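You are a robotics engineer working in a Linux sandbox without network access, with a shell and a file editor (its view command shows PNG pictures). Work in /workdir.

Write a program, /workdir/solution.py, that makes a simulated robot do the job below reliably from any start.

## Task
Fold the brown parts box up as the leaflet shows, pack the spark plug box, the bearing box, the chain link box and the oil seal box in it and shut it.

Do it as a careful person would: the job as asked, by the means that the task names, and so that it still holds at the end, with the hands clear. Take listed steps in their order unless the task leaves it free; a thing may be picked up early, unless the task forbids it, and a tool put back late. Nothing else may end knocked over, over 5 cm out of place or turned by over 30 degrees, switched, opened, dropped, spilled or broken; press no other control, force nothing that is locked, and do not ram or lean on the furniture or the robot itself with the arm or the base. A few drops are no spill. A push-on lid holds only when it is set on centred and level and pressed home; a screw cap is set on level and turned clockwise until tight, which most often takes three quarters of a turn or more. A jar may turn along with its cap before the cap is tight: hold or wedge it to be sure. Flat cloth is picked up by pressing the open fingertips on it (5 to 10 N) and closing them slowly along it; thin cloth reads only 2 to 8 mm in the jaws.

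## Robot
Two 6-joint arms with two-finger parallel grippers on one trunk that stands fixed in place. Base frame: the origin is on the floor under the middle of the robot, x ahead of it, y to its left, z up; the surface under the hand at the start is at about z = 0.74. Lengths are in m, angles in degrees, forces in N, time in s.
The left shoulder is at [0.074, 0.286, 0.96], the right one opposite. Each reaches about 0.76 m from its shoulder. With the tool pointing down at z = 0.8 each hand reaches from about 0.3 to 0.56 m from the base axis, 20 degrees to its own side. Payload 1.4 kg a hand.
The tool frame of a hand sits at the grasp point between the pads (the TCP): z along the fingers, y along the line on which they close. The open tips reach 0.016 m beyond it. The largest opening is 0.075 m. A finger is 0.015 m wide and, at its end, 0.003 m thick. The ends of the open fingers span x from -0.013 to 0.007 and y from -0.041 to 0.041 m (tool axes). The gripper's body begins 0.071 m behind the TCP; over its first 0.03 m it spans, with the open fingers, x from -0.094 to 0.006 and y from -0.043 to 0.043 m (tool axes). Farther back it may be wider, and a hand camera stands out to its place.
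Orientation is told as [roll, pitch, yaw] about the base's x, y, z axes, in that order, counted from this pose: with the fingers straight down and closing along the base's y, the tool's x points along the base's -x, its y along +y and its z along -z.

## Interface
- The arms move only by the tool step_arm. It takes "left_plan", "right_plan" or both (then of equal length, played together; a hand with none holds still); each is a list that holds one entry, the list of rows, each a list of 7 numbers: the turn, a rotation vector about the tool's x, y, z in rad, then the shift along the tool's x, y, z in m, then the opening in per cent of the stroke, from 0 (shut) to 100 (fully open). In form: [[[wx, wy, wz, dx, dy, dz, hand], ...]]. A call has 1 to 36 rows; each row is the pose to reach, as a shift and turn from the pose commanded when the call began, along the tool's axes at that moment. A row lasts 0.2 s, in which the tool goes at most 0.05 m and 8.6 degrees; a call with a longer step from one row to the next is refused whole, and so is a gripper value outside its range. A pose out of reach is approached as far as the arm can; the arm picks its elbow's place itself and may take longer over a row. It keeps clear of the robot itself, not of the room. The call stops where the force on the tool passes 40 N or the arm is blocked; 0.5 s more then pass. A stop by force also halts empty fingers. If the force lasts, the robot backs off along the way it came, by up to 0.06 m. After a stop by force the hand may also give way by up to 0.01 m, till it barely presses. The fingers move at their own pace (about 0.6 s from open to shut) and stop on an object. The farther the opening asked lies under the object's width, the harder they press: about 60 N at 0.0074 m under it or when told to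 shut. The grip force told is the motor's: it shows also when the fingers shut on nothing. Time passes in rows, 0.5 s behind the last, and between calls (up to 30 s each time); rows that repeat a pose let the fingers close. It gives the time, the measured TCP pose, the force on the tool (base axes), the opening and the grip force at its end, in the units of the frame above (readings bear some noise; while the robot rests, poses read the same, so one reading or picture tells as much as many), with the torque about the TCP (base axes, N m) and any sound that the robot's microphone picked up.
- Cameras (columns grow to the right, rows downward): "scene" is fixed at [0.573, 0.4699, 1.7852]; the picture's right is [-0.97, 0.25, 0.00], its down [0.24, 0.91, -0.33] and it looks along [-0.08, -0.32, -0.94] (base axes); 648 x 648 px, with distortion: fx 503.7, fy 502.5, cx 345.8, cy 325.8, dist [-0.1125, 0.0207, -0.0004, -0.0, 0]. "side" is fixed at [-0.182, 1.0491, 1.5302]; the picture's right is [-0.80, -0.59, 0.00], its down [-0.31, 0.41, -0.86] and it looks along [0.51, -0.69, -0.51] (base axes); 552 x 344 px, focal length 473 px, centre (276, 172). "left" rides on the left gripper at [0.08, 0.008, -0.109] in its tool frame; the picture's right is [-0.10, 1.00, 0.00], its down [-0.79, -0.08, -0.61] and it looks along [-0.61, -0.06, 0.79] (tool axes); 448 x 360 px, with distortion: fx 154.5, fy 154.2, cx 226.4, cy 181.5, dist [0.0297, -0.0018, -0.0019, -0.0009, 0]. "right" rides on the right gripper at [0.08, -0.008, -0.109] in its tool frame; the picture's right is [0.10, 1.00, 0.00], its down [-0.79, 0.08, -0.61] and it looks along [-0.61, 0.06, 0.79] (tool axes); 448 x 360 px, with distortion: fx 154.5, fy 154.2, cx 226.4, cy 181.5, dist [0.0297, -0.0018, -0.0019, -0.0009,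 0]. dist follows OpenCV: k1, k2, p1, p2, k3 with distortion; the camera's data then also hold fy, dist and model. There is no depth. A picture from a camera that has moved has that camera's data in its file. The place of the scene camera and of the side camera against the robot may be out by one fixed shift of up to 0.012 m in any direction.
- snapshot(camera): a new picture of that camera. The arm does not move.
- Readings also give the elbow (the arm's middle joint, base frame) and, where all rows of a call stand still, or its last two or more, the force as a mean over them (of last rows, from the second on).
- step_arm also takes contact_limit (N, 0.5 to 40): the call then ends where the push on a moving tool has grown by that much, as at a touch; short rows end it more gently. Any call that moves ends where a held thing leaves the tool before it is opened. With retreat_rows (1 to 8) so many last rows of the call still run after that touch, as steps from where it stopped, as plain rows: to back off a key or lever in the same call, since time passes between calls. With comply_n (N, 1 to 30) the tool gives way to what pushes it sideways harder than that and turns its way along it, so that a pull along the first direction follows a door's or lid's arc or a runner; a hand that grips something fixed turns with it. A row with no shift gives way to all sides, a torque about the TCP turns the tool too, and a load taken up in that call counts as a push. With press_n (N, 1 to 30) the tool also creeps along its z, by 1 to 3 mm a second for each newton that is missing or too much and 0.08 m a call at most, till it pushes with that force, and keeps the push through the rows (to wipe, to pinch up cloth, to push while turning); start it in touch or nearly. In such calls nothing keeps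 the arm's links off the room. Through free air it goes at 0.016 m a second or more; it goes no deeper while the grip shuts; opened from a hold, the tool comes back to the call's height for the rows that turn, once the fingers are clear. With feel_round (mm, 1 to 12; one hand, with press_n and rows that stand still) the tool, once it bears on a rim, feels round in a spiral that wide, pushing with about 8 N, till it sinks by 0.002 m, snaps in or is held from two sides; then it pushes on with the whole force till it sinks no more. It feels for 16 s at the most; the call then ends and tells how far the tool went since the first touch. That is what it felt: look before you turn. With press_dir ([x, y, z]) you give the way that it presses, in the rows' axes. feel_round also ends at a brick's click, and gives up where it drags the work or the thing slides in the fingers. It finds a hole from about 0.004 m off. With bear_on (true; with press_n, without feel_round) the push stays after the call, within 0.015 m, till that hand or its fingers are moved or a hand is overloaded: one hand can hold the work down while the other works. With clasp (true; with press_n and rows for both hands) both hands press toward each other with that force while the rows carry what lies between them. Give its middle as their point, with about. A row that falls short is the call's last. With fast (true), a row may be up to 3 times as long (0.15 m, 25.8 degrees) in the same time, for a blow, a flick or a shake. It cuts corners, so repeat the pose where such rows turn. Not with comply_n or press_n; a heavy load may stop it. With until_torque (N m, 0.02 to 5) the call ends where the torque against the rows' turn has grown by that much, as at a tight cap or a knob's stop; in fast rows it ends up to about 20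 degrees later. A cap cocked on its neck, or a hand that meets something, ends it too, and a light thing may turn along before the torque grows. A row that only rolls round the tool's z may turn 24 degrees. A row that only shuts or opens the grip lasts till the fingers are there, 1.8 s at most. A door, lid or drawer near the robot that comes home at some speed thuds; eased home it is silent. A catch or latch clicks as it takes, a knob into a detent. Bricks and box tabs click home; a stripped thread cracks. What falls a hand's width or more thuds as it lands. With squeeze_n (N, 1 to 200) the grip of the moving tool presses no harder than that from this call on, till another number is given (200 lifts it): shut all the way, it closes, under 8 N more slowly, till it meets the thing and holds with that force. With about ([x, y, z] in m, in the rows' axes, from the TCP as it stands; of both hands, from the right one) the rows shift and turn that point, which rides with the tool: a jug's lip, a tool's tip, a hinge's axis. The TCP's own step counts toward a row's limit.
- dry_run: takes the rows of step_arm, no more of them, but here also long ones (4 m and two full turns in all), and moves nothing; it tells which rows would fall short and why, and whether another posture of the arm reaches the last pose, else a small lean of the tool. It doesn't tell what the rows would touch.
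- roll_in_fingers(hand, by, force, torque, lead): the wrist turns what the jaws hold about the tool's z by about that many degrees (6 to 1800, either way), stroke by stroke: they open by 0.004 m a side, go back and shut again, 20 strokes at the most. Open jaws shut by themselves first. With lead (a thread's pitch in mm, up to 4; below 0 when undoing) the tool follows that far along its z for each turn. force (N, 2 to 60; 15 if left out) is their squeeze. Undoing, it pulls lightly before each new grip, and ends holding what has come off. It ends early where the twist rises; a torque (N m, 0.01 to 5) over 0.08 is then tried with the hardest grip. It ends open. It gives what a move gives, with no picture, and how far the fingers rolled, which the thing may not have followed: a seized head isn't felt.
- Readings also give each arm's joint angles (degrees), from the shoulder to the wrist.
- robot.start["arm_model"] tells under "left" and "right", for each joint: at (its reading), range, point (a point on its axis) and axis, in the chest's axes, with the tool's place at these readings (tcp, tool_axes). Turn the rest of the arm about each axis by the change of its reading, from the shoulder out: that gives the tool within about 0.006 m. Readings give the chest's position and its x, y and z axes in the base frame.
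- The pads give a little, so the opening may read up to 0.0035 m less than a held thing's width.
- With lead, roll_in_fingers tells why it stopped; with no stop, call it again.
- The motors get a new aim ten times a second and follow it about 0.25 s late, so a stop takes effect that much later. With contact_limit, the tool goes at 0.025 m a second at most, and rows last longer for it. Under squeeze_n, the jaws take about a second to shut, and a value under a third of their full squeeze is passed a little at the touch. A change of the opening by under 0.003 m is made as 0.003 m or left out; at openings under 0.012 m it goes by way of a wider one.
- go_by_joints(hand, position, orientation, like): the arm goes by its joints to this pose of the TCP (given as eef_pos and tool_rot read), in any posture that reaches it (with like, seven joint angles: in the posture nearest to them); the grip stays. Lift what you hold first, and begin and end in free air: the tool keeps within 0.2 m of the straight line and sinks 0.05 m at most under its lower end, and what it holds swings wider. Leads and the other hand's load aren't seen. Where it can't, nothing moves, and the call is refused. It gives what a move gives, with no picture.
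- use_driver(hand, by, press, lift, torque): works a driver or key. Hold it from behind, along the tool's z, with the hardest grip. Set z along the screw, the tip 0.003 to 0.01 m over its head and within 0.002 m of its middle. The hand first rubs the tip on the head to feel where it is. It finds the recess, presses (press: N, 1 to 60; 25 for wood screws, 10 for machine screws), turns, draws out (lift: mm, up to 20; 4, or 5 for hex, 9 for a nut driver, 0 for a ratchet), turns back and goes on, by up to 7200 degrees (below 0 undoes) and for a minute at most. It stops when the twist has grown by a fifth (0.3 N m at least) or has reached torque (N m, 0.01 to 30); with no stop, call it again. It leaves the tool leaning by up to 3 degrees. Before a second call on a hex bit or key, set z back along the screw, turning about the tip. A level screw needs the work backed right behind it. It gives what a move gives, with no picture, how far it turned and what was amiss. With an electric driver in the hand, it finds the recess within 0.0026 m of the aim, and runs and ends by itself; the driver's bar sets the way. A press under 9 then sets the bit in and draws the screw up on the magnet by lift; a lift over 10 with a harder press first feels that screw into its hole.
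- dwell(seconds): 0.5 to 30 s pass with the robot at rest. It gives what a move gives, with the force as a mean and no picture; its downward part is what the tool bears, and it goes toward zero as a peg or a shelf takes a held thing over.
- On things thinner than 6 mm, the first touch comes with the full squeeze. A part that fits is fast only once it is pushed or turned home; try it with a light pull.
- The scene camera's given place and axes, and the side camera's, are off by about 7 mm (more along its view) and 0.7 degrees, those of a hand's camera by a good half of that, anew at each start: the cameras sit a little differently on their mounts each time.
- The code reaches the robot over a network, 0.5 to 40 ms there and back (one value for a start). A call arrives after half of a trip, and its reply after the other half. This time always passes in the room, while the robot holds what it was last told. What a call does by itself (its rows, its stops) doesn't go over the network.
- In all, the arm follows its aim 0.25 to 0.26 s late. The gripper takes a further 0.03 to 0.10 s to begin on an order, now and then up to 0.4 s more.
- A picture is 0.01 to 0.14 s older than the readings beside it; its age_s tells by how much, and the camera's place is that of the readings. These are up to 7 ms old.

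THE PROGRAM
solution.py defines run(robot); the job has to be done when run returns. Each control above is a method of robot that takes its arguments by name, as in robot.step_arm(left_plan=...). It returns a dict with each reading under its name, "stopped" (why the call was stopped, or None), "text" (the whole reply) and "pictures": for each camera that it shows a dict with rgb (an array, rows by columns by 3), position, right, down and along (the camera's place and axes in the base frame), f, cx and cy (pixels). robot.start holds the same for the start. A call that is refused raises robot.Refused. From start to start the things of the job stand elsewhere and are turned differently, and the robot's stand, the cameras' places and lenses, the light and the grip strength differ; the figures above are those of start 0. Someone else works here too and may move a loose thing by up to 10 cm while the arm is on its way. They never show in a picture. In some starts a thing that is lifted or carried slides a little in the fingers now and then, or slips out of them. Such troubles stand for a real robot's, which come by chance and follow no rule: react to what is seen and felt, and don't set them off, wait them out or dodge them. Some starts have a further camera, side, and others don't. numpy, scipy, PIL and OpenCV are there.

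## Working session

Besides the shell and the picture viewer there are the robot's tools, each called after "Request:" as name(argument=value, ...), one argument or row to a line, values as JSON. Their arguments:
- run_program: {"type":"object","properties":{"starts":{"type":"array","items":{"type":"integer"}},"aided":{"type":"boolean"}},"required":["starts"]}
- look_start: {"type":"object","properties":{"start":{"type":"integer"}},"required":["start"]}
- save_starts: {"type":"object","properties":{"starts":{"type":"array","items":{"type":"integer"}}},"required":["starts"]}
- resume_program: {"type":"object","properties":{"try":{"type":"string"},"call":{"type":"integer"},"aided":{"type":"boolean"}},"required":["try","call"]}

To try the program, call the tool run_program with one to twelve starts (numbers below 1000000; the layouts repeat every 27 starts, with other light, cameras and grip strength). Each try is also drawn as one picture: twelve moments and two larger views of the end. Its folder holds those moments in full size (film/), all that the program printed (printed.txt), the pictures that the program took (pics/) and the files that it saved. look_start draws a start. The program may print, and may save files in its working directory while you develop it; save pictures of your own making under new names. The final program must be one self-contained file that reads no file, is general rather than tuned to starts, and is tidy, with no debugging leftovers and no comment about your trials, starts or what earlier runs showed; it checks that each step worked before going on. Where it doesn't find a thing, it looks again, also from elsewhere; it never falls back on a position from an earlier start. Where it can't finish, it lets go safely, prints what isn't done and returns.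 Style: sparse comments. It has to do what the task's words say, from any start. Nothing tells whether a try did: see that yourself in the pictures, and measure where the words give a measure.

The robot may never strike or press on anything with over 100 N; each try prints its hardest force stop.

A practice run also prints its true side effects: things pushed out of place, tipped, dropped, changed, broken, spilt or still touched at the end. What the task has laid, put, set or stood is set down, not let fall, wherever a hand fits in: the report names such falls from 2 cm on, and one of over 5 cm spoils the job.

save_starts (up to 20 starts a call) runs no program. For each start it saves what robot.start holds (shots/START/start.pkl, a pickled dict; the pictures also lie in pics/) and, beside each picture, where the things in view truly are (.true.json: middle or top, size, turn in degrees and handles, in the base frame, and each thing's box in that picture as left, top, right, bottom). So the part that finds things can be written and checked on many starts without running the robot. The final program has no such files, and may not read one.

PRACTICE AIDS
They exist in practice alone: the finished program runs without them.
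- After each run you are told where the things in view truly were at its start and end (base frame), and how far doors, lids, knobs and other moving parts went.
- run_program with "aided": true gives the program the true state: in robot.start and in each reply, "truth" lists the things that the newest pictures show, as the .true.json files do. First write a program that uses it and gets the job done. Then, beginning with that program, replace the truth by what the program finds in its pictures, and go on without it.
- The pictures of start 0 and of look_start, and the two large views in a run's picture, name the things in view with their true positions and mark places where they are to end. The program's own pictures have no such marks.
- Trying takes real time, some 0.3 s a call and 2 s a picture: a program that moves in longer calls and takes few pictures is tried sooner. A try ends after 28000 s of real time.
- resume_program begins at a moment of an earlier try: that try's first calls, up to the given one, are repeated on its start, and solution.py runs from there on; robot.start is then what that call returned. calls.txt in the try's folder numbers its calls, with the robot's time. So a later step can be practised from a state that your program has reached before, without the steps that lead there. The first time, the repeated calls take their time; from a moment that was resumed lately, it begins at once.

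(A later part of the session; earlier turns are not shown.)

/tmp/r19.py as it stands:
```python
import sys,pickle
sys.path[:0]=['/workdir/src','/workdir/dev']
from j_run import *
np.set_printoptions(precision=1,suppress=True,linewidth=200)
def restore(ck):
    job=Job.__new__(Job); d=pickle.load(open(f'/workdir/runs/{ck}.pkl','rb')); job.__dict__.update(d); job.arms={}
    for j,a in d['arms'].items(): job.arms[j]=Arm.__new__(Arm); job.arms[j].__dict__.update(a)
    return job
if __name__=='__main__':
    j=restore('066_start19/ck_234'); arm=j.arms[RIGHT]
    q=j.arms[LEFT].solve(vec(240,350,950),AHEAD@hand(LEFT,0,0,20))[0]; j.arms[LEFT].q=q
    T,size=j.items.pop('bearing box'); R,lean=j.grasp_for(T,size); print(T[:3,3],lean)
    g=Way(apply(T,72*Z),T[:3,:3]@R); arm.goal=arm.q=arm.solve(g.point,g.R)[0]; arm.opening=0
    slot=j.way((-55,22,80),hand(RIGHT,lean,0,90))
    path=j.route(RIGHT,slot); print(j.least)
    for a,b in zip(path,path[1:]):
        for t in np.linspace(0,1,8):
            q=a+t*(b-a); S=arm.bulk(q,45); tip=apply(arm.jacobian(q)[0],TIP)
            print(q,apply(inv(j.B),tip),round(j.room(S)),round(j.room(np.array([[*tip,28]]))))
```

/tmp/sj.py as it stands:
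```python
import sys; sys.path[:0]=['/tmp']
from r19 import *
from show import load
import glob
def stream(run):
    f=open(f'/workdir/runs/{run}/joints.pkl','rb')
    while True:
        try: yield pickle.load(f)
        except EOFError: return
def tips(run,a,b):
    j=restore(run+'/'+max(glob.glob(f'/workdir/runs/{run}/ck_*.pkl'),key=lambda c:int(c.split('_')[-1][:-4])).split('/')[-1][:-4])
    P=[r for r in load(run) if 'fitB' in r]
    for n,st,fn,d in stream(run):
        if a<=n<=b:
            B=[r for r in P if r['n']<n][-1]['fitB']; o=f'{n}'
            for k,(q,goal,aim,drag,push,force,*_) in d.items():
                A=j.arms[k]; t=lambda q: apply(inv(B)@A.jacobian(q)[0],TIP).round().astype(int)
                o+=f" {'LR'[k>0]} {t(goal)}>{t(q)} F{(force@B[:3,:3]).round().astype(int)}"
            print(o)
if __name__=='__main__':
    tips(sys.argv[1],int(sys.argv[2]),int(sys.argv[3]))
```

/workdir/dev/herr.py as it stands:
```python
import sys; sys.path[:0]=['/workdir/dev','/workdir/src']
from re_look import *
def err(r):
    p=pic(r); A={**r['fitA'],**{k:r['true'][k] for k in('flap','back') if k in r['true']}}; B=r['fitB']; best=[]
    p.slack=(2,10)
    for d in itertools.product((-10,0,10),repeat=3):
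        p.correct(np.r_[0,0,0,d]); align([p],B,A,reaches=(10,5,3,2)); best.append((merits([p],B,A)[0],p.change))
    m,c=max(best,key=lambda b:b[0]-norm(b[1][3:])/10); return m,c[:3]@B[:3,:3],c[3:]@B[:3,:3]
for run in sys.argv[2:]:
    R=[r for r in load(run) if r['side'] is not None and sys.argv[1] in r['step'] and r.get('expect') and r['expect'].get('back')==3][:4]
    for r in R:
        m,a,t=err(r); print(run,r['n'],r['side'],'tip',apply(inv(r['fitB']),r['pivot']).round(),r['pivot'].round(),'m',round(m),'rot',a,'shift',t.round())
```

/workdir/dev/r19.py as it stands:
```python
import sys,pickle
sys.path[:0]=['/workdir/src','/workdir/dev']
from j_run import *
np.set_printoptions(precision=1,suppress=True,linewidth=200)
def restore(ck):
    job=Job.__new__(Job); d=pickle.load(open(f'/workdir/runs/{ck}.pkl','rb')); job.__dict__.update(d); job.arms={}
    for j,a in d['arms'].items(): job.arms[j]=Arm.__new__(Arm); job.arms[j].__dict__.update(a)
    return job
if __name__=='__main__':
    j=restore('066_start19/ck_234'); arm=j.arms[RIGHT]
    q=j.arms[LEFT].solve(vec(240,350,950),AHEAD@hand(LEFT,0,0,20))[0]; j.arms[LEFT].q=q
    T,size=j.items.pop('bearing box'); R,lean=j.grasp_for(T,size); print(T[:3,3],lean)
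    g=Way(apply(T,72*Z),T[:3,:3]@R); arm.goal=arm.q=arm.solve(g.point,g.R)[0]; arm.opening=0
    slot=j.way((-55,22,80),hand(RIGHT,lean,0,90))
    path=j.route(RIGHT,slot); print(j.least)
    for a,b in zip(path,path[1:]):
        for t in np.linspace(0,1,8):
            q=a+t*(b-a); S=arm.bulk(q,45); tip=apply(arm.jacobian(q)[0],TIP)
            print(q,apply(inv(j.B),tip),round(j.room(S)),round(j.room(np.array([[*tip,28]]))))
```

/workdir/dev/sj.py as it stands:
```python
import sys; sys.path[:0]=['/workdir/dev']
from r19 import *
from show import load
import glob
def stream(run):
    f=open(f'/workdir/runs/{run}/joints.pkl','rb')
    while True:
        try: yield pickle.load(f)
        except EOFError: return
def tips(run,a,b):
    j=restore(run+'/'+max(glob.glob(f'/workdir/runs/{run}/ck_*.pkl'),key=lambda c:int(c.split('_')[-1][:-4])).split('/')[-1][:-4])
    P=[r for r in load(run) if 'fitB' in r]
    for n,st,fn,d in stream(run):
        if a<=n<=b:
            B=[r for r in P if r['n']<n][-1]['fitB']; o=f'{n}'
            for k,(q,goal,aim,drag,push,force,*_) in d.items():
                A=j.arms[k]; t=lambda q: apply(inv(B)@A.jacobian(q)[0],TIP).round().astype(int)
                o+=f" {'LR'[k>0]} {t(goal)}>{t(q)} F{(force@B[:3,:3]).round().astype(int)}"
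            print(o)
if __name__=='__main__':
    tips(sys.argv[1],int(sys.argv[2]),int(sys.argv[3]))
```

View /tmp/m.png

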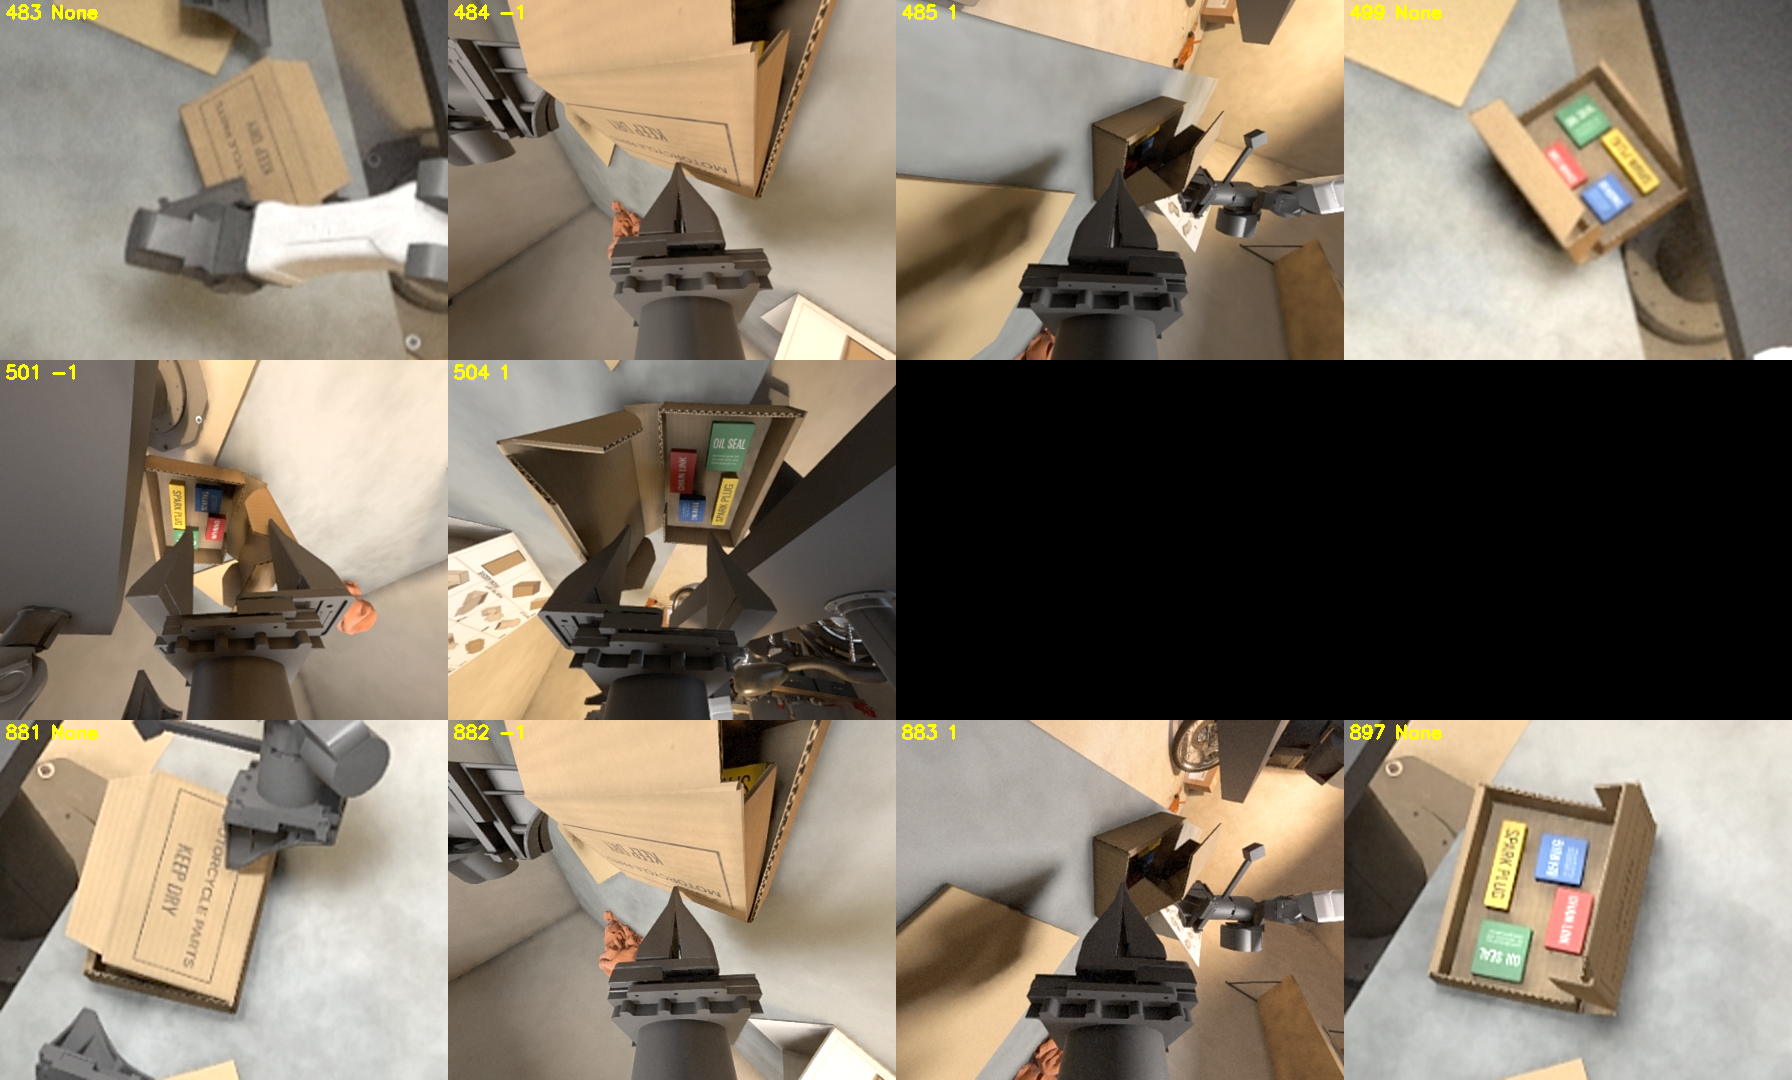

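```bash
cd /workdir; for a in "093_start81 416 423" "093_start81 440 447" "093_start104 838 845" "092_start72 499 506"; do echo $a; python dev/sj.py $a; done; grep -h ' crease\|check_w' runs/093_start8[24]/log.txt | grep flap | cut -c1-150;  OMP_NUM_THREADS=1 python dev/herr.py flap 093_start81 093_start104 093_start82 093_start84 092_start72
```

```text
093_start81 416 423
416 L [-58 305   4]>[-57 304   3] F[ 2  7 -4]
417 R [  0 195   3]>[  1 195   1] F[ 3  3 18]
418 L [-58 304  13]>[-52 299  22] F[ 1  4 -5]
419 L [-58 288  30]>[-55 286  32] F[ 2  8 -4]
420 L [-58 265  40]>[-57 263  41] F[ 3  7 -4]
421 L [-58 256  41]>[-58 254  40] F[ 2  7 -3]
422 L [-58 250  41]>[-58 249  40] F[ 2  7 -4]
423 L [-98 297  53]>[-99 300  51] F[ 2  7 -4]
093_start81 440 447
440 L [-58 293   4]>[-59 292   3] F[ 3  6 -4]
441 R [  0 195   3]>[  1 196   0] F[ 3  3 17]
442 L [-58 301   4]>[-59 300   5] F[-5 -8  1]
443 L [-58 288  27]>[-61 289  22] F[-1  9 -8]
444 L [-58 265  40]>[-60 260  34] F[ 1 10 -6]
445 L [-58 256  41]>[-60 256  36] F[ 1 10 -4]
446 L [-58 250  41]>[-58 253  39] F[ 1  8 -2]
447 L [-98 297  46]>[-97 298  45] F[ 2  7 -4]
093_start104 838 845
838 L [-58 299   4]>[-57 299   4] F[ 3  2 -4]
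839 R [  0 195   3]>[  3 195   1] F[ 4 -4 20]
840 L [-58 304   5]>[-57 302   6] F[ 2  2 -7]
841 L [-58 288  29]>[-61 286  24] F[ 1  8 -7]
842 L [-58 265  40]>[-62 261  33] F[ 0  5 -5]
843 L [-58 256  41]>[-61 257  34] F[ 0  9 -5]
844 L [-58 250  41]>[-60 254  36] F[ 2  7 -3]
845 L [-98 297  50]>[-99 302  50] F[ 3  4 -3]
092_start72 499 506
499 L [-58 299   4]>[-57 301   6] F[ 3 10 -1]
500 R [  0 195   3]>[  2 194   1] F[ 7 -8 19]
501 L [-58 304   5]>[-56 303   8] F[-1  1 -7]
502 L [-58 288  29]>[-60 291  23] F[ 0  9 -7]
503 L [-58 265  40]>[-58 266  33] F[ 2 16 -5]
504 L [-58 256  41]>[-57 261  36] F[ 3 13 -4]
505 L [-58 250  41]>[-55 247  34] F[ 5 15 -2]
506 L [-98 296  50]>[-98 299  51] F[ 0 -1 -2]
 413 crease box(328,-43,-58) err(5,0,-1.2) back=1/3 flap=51/45 Lbe=89/90 Lw=98/95 Rbe=89/90 Rw=97/95 m 83 11 [-1  1  0]
 443 check_wings box(366,-34,-78) err(5,-2,1.3) back=89 lid=62/62 flap=49/45 Lbe=89 Lw=98/95 Rbe=90 Rw=97/99 m 11 3 7 [-1 -1  3] [4 0 4]
 448 check_wings box(368,-33,-79) err(5,2,-0.2) back=91/90 lid=59/59 flap=49/45 Lbe=89/90 Lw=98/95 Rbe=89 Rw=97/94 m 15 3 5 [2 1 1] [ 2 -1  1]
 407 crease box(307,66,-65) err(0,-2,-1.4) back=2/3 flap=52/47 Lbe=90/91 Lw=98/94 Rbe=89/90 Rw=97/94 m 69 14 [-1  1 -1]
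 437 check_wings box(357,52,-80) err(3,-2,-0.4) back=90 lid=62/62 flap=47/47 Lbe=90 Lw=97/94 Rbe=89 Rw=97/95 m 20 11 15 [ 2 -1  1] [1 1 6]
 442 check_wings box(357,52,-80) err(3,-0,-0.3) back=90/90 lid=59/58 flap=47/47 Lbe=90/91 Lw=97/94 Rbe=90/90 Rw=97/94 m 18 14 18 [3 1 1] [-2  1  2]
093_start81 426 -1 tip [-103.  296.   51.] [571. 207. 791.] m 19 rot [ 0.6 -0.9  0.3] shift [1. 1. 0.]
093_start81 450 -1 tip [-101.  292.   45.] [571. 210. 785.] m 17 rot [ 1.5 -0.6  0.1] shift [0. 0. 3.]
093_start104 848 -1 tip [-102.  295.   49.] [514. 197. 789.] m 17 rot [ 1.8 -0.6  0.6] shift [-0.  0.  2.]
093_start82 413 -1 tip [-100.  292.   50.] [524. 196. 790.] m 18 rot [ 1.6 -0.6  0.1] shift [0. 0. 3.]
093_start84 407 -1 tip [-105.  290.   49.] [527. 281. 789.] m 18 rot [ 1.5 -0.9  0.2] shift [0. 0. 2.]
092_start72 509 -1 tip [-100.  291.   49.] [648. 113. 789.] m 13 rot [ 1.6 -0.9 -0.7] shift [ 1. -4. -1.]
```

```bash
cd /workdir; cat src/e_table.py; sed -n '/^def find_card/,/^def /p' src/d_eye.py; dev/lg 093_start82 'PACK THE BEARING' 170 | head -12; dev/lg 093_start102 '.' 150 | head -32;
```

```text
from d_eye import *  # build: drop

BOARD, BOARD_THICK = (180, 240), 9
LEAFLET, LEAFLET_LEAN = (305, 428), 30
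ITEMS = {"bearing box": (46, 46, 18), "spark plug box": (23, 88, 22),
         "chain link box": (36, 60, 18), "oil seal box": (50, 54, 17)}
HUES = {"bearing box": (-0.33, 0.4), "spark plug box": (0.18, -0.9), "chain link box": (0.88, -0.13),
        "oil seal box": (-0.42, -0.36), "rag": (0.72, -0.5), "card": (0.19, -0.31), "dim card": (0.33, -0.52),
        "dark card": (0.48, -0.8), "grey": (0, -0.03)}
PALEST = {"bearing box": 0.5, "oil seal box": 0.6, "chain link box": 0.65}


def rectangle(a, b):
    return [(-a / 2, -b / 2), (a / 2, -b / 2), (a / 2, b / 2), (-a / 2, b / 2)]


def find_card(picture, B, angles, span, turn):
    """Searches round B for the card's outline against the table."""
    edges = Edges(picture, frames_of(B, angles), masked=False)
    pick = np.flatnonzero(edges.free)
    pick = pick[::max(1, len(pick) // 70)]
    local = apply(inv(B), edges.points[pick]), edges.out[pick] @ B[:3, :3], edges.along[pick] @ B[:3, :3]
    return picture.search(picture.warmth, *local, place_of(B), span, turn)


def find_board(picture):
    points, outward = along_outline(rectangle(*BOARD), 15)
    return picture.search(picture.warmth, points + 7 * Z, outward, cross(outward, Z), (450, -230, 0), (200, 240), 90)


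def find_leaflet(picture):
    """Leaves the top edge out, which a cupboard may hide."""
    points, outward = along_outline(rectangle(*LEAFLET), 20)
    points, outward = points[points[:, 0] < 100], outward[points[:, 0] < 100]
    paper, R = cv2.morphologyEx(np.log(picture.rgb[..., 1] + 10) / 0.2, cv2.MORPH_CLOSE, np.ones((5, 5))), rot(Y, LEAFLET_LEAN - 90)
    return picture.search(paper, (points + (LEAFLET[0] / 2, 0, 0)) @ R.T, outward @ R.T, cross(outward, Z) @ R.T,
                          (650, 560, 0), (190, 230), 42)


def find_table_edge(picture):
    """The farthest line across the whole view at which the table may end toward the robot."""
    xs = np.arange(160, 350, 3.0)
    grid = np.dstack([*np.meshgrid(xs, np.arange(-350, 650, 10.0)), np.full((100, len(xs)), TABLE)])
    pixels = picture.project(grid)
    tones = picture.at(picture.tones, pixels)
    steps = cv2.dilate(norm(tones[:, 3:] - tones[:, :-3]), np.ones((1, 3)))
    strength = np.ma.median(np.ma.masked_where(picture.at(picture.robot, pixels)[:, 3:] < 1e5, steps), 0).filled(0)
    return xs[3:][strength >= min(1.2, 0.7 * strength.max())].max() - 8


def hues(picture):
    logs = np.log(picture.rgb + 10)
    return logs[..., [0, 2]] - logs[..., 1:2]


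def colour_cast(picture, B):
    """How far the flat blank's hue in a picture lies off that of card."""
    pixels = picture.project(apply(B, [(x, y, THICK) for x in range(-80, 81, 10) for y in range(-160, 240, 10)]))
    return np.median(picture.at(hues(picture), pixels[picture.at(picture.robot, pixels) > 1e5]), 0) - HUES["card"]


def likeness(picture, name):
    """For each pixel, from -1 to 1, how much more it has a thing's colour than any other."""
    hue = hues(picture) - picture.cast
    colours = {key: vec(*colour) for key, colour in HUES.items()}
    own = colours.pop(name)
    nearest = own * (hue @ own / (own @ own)).clip(PALEST.get(name, 1), 1.5)[..., None]
    other = np.min([norm(hue - colour) for colour in colours.values()], 0)
    return ((other - norm(hue - nearest)) / 0.12).clip(-0.7, 1) * (picture.robot > 1e5)


def patches(like):
    """The outlines of the patches of a colour, the largest first."""
    mask = cv2.morphologyEx((cv2.GaussianBlur(like, (0, 0), 1.2) > 0.25).astype("u1"), cv2.MORPH_CLOSE, np.ones((3, 3)))
    contours = cv2.findContours(mask, cv2.RETR_EXTERNAL, cv2.CHAIN_APPROX_NONE)[0]
    return [c[:, 0] for c in sorted(contours, key=cv2.contourArea, reverse=True)[:8]]


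def find_rag(picture):
    """A sphere round the rag, if there is one."""
    redness = (hues(picture) - picture.cast)[..., 0] * (picture.robot > 1e5)
    for patch in patches(redness - 0.27)[:1]:
        (x, y), radius = cv2.minEnclosingCircle(picture.on_plane(patch, TABLE + 20)[:, :2].astype("f4"))
        if 60 < radius < 220:
            return vec(x, y, TABLE, 0.9 * radius)
    return vec(0, 0, 0, 0)


def find_item(picture, name, floor, near=None):
    """The pose and the extents (short, long, high) of a small box that lies on whatever has the height floor(x, y)."""
    like, (a, b, c), found = likeness(picture, name), ITEMS[name], []
    for patch in patches(like):
        middle = (patch.min(0) + patch.max(0)) // 2
        x, y, z = picture.on_plane(middle, TABLE + 20)[0]
        scale = picture.focal[0] / norm(picture.T[:3, 3] - (x, y, z))
        area = cv2.contourArea(cv2.convexHull(patch)) / scale ** 2
        if not (0.25 * a * c < area < 8 * a * b and 150 < x < 850 and abs(y) < 650) or (near is not None and norm(near[:2] - (x, y)) > 130):
            continue
        low = (middle - 1.3 * b * scale).astype(int).clip(0)
        window = like[low[1]:middle[1] + int(1.3 * b * scale), low[0]:middle[0] + int(1.3 * b * scale)]
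        for size, likely in (((a, b, c), 1), ((c, b, a), 0.7), ((c, a, b), 0.6))[:3 if scale > 0.55 else 1]:
            shape = corners((-size[0] / 2, -size[1] / 2, 0), (size[0] / 2, size[1] / 2, size[2]))

            def cover(u):
                hull = cv2.convexHull((16 * (picture.project(apply(flat_pose(*u, floor(x, y)), shape)) - low)).astype("i4"))
                return cv2.fillConvexPoly(np.zeros(window.shape, "u1"), hull, 255, cv2.LINE_AA, 4)

            def misfit(u):
                return -(cover(u) * window).sum() / 255

            start = min((vec(x, y, yaw) for yaw in range(0, 180, 15)), key=misfit)
            for step in (8, 3):
                simplex = start + np.vstack([np.zeros(3), np.diag([step, step, 2 * step])])
                start = minimize(misfit, start, method="Nelder-Mead", options={"initial_simplex": simplex, "xatol": 0.4, "fatol": 9}).x
            inside = cover(start)
            ring = cv2.dilate(inside, np.ones((3, 3)), iterations=max(2, int(8 * scale))) - inside
            contrast = np.average(window.clip(0), weights=inside + 1e-9) - np.average(window.clip(0), weights=ring + 1e-9)
            if contrast > 0.35:
                found.append((likely * misfit(start) / scale ** 2, flat_pose(*start, floor(x, y)), vec(*size)))
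    return min(found, key=lambda f: f[0])[1:] if found else None
== 093_start82
263 t=413 cpu=58 PACK THE BEARING BOX
 273 stay box(377,-34,-72) err(5,1,-1.1) back=38/38 m 53 20 [0 1 0]
   item bearing box [-53.  21.   3.] -90 true [-50.  21.   4.] -90
277 t=439 cpu=60 PACK THE SPARK PLUG BOX
 286 stay box(377,-34,-72) err(5,0,-1.1) back=38/38 m 36 22 [1 1 0]
   item unseen spark plug box
290 t=458 cpu=62 PACK THE SPARK PLUG BOX
!! pack the spark plug box: the spark plug box isn't seen
 298 inspect box(377,-33,-72) err(5,1,-0.2) back=38/38 m 76
 304 inspect box(377,-33,-72) err(5,1,-0.2) back=38/38 m 76 47 41 [-2 -1  2] [-2  2  2]
   item spark plug box [-32. -31.   3.] 88 true [-34. -32.   4.] -89
== 093_start102
0 t=0 cpu=2 FIND THE BLANK
 4 calibrate box(436,231,2) err(-13,-9,-0.0) m 64
   no sight 10 -1
 19 calibrate box(436,231,2) err(-13,-9,-0.1) m 64
  calib [-0.5 -0.4  0.5 -0.2 -1.5  4.7] [-2. -0.  2.] [-0.3  1.2 -1.6  3.6  2.  -0.8] [-1. -2. -3.] box(446,238,2) err(-3,-3,-0.2) items 4
19 t=35 cpu=8 LAY THE BLANK READY
   place [460. 144. -96.] 5.4s
 24 stay box(446,238,2) err(-3,-3,-0.2) m 52 31 18 [0 1 1] [ 0 -2  1]
   lean off 24 right 9
   # 31 ["right hand out of reach, approached as far as the arm can: row 2 (row 2: the arm would meet the robot's body; short by 0.01 m and 1.0 degree
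!! lay the blank ready: the arm stopped: out of reach
 41 inspect box(357,212,-21) err(-2,-4,0.3) m 43
 47 inspect box(357,212,-21) err(-2,-4,0.2) m 43 33 31 [0 0 0] [ 0 -2  3]
47 t=86 cpu=19 LAY THE BLANK READY
   place [460. 144. -96.] 5.2s
 52 stay box(356,212,-21) err(-3,-4,0.1) m 36 33 20 [0 1 1] [3 1 2]
   # 58 ["right hand out of reach, approached as far as the arm can: row 2 (row 2: the arm would meet the robot's body; short by 0.006 m and 1.0 degre
!! lay the blank ready: the arm stopped: out of reach
 68 inspect box(322,206,-48) err(0,-5,-0.0) m 36
 74 inspect box(322,206,-48) err(0,-5,0.0) m 36 25 23 [-1  1 -1] [ 0 -1  3]
74 t=132 cpu=29 LAY THE BLANK READY
   place [460. 144. -96.] 5.6s
 79 stay box(322,206,-48) err(1,-6,0.1) m 30 29 24 [0 0 1] [2 0 2]
   # 80 ["left hand out of reach, approached as far as the arm can: row 2 (row 2: the arm would meet the robot's body; short by 0.003 m and 0.0 degree
!! lay the blank ready: the arm stopped: out of reach
 90 inspect box(322,206,-48) err(0,-5,-0.0) m 37
 96 inspect box(322,206,-48) err(0,-5,0.0) m 36 24 23 [-1  0 -1] [ 0 -1  3]
96 t=172 cpu=39 LAY THE BLANK READY
   place [460. 144. -96.] 4.9s
 101 stay box(322,206,-48) err(1,-6,0.1) m 30 28 25 [0 1 1] [2 0 2]
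   # 102 ["left hand out of reach, approached as far as the arm can: row 3 (row 3: the arm would meet the robot's body; short by 0.007 m and 0.0 degre
```

```bash
cd /workdir; dev/lg 093_start104 '.' 150 | head -24; python dev/sj.py 093_start104 20 45; dev/lg 093_start86 'LAY THE' 150 | head -32; python dev/sj.py 093_start86 84 100
```

```text
== 093_start104
0 t=0 cpu=2 FIND THE BLANK
 4 calibrate box(449,88,-101) err(-2,-10,0.7) m 66
 19 calibrate box(448,88,-101) err(-2,-10,0.7) m 66
  calib [ 1.2 -2.2  2.4 -5.1  0.7  0.1] [-9.  4. -1.] [ 0.8 -0.7  0.7  0.5  1.8 -2.9] [ 5. -2. -3.] box(459,83,-103) err(0,1,-0.6) items 4
19 t=36 cpu=8 LAY THE BLANK READY
   place [460.  80. -90.] 4.2s
 24 stay box(458,83,-102) err(1,1,-0.4) m 52 22 21 [0 1 0] [1 3 2]
 30 drag box(462,81,-97) err(0,0,-1.0) m 48 24 22 [-3  1  0] [0 0 0]
   place [460.  80. -90.] 4.2s
 35 stay box(462,80,-97) err(1,-0,-0.9) m 52 23 20 [ 0 -1  0] [1 2 1]
 41 drag box(463,80,-96) err(1,1,-0.4) m 50 21 20 [0 1 0] [0 0 0]
   place [460.  80. -90.] 4.3s
 46 stay box(463,80,-96) err(1,1,-0.3) m 53 22 19 [ 0 -1  0] [1 2 0]
 52 drag box(463,80,-96) err(1,-0,-0.4) m 52 21 21 [0 0 0] [ 0 -1  0]
   place [460.  80. -90.] 4.3s
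 57 stay box(463,80,-96) err(1,-0,-0.3) m 54 22 19 [ 0 -1  0] [1 2 1]
 63 drag box(463,79,-95) err(1,1,-0.5) m 51 22 21 [0 0 0] [0 1 0]
   place [460.  80. -90.] 4.4s
 68 stay box(463,79,-95) err(1,0,-0.4) m 53 22 20 [0 0 0] [1 1 0]
 74 drag box(464,79,-95) err(1,1,-0.4) m 51 21 20 [0 1 0] [ 0 -1  0]
   place [460.  80. -90.] 4.5s
 79 stay box(464,79,-95) err(1,1,-0.3) m 53 22 19 [ 0 -1  0] [1 2 0]
 85 drag box(464,79,-95) err(1,1,-0.4) m 51 22 20 [0 0 0] [0 1 0]
20 L [-113    8   62]>[-112    6   63] F[ 1 -8  1]
21 R [126  27  64]>[128  27  62] F[ 5 -6  0]
25 L [-117   -6    1]>[-115   -9    2] F[-1 -3 15] R [122  18   3]>[122  16   1] F[-1  3 13]
26 L [-108  -30    3]>[-108  -22    3] F[-4  6  8] R [120  46   1]>[125  38   2] F[  5 -10  10]
27 L [-108  -29   73]>[-108  -25   73] F[ 0  1 -3] R [120  46  71]>[117  46  71] F[ 0  0 -3]
31 L [-116    0   62]>[-116    0   62] F[ 0 -6  1]
32 R [124  12  64]>[124   9  62] F[-5  7 -1]
36 L [-116   -1    1]>[-117   -3    1] F[-3  2 19] R [123  12   3]>[123  11   2] F[ 2 -3 11]
37 L [-114  -17    2]>[-115   -7    3] F[-5  6 12] R [123  25   2]>[126  16   2] F[  2 -11  10]
38 L [-114  -16   72]>[-113  -12   73] F[ 0  0 -3] R [123  25  72]>[120  27  71] F[-1  0 -3]
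42 L [-116    0   62]>[-117    0   62] F[ 1 -7  1]
43 R [124  12  64]>[124   9  62] F[-3  8 -2]
== 093_start86
19 t=35 cpu=8 LAY THE BLANK READY
   place [456. 224. -96.] 8.2s
 24 stay box(434,224,-100) err(-1,-2,0.0) m 54 20 23 [-1 -2  0] [1 2 0]
 30 drag box(454,225,-97) err(-2,-2,-0.3) m 53 20 23 [-1 -1  0] [ 0 -3 -1]
 33 calibrate box(454,224,-97) err(-1,-2,-0.2) m 68
 68 calibrate box(454,224,-97) err(-1,-2,-0.2) m 68
  calib [ 0.3 -0.2  1.  -4.2 -1.6 -3.4] [-6.  6.  7.] [-1.1  0.5  0.5  0.3 -2.   0.7] [ 4. -5.  2.] box(460,221,-98) err(1,4,-0.6) items 4
68 t=129 cpu=37 FOLD THE LEFT SIDE
 72 stay box(460,222,-98) err(1,4,-0.5) m 60 22 [ 0 -3  1]
 76 hold box(462,226,-98) err(0,4,-0.5) m 55 20 [ 0 -3  1]
 81 fold_side box(463,227,-98) err(0,5,-0.7) Ls=15/12 m 48 12 [ 0 -1  1]
 87 fold_side box(463,227,-97) err(1,5,-0.4) Ls=88/87 Lfe=-40/-39-39/-39 m 72 28 [0 0 2]
87 t=172 cpu=49 FOLD THE RIGHT SIDE
 91 stay box(462,226,-97) err(1,4,-0.2) Ls=89/87 Lfe=-40/-39-39/-39 m 53 31 [1 2 1]
 95 hold box(462,226,-97) err(1,5,-0.3) Ls=89/87 Lfe=-40/-39-39/-39 m 46 24 [1 2 1]
   lean off 96 right 9
   lean off 97 right 14
 100 fold_side box(462,226,-97) err(2,4,-0.3) Ls=89/87 Lfe=-40/-39-39/-39 Rs=14/0 m 42 16 [1 2 1]
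 106 fold_side box(462,226,-97) err(1,4,-0.5) Ls=89/87 Lfe=-40/-39-40/-39-15/0 m 55 37 [0 0 0]
106 t=213 cpu=61 FOLD THE RIGHT SIDE
 110 stay box(462,226,-97) err(1,4,-0.5) Ls=90/87 Lfe=-40/-39-40/-39-15/0 m 52 31 [ 1 -1  1]
 114 hold box(462,226,-97) err(1,4,-0.5) Ls=90/87 Lfe=-40/-39-40/-39-15/0 m 46 22 [ 1 -1  1]
   lean off 116 right 14
 119 fold_side box(462,225,-97) err(2,5,-0.5) Ls=90/87 Lfe=-40/-39-40/-39 Rs=14/0-15/0 m 44 17 [1 1 1]
 125 fold_side box(462,225,-98) err(1,4,-0.6) Ls=90/87 Lfe=-40/-39-40/-39 Rfe=-6/0-3/0 m 55 37 [0 0 0]
125 t=253 cpu=73 FOLD THE RIGHT SIDE
 129 stay box(462,225,-98) err(2,4,-0.6) Ls=90/87 Lfe=-40/-39-40/-39 Rfe=-6/0-3/0 m 53 31 [ 2 -1  1]
 133 hold box(462,225,-98) err(2,4,-0.6) Ls=91/87 Lfe=-40/-39-40/-39 Rfe=-6/0-4/0 m 47 23 [2 0 1]
   lean off 135 right 14
 138 fold_side box(462,224,-98) err(1,4,-0.6) Ls=91/87 Lfe=-40/-39-39/-39 Rs=14/0 Rfe=-6/0-4/0 m 44 16 [ 0  0 -1]
 144 fold_side box(462,224,-98) err(1,4,-0.7) Ls=91/87 Lfe=-41/-39-40/-39 Rs=-3/0-3/0 m 56 37 [0 0 0]
84 L [-140    0   80]>[-141    1   75] F[ 2 -1 -3]
85 R [110 -14  74]>[109 -12  74] F[-8  5 -1]
88 R [170   0  70]>[166   3  70] F[ 8 -8  0]
89 L [-36 -11  67]>[-35 -14  69] F[0 0 2]
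92 L [-10   0   3]>[-10  -2   3] F[-2 -2 24]
93 L [-10   0   3]>[-8 -5  1] F[-10   2  28]
96 R [133   0   3]>[141  -3   1] F[ 1  3 15]
97 R [121   0  35]>[ 88 -10  47] F[-9  9 -2]
98 R [144   0  32]>[144   0  31] F[ 8 -8  1]
```

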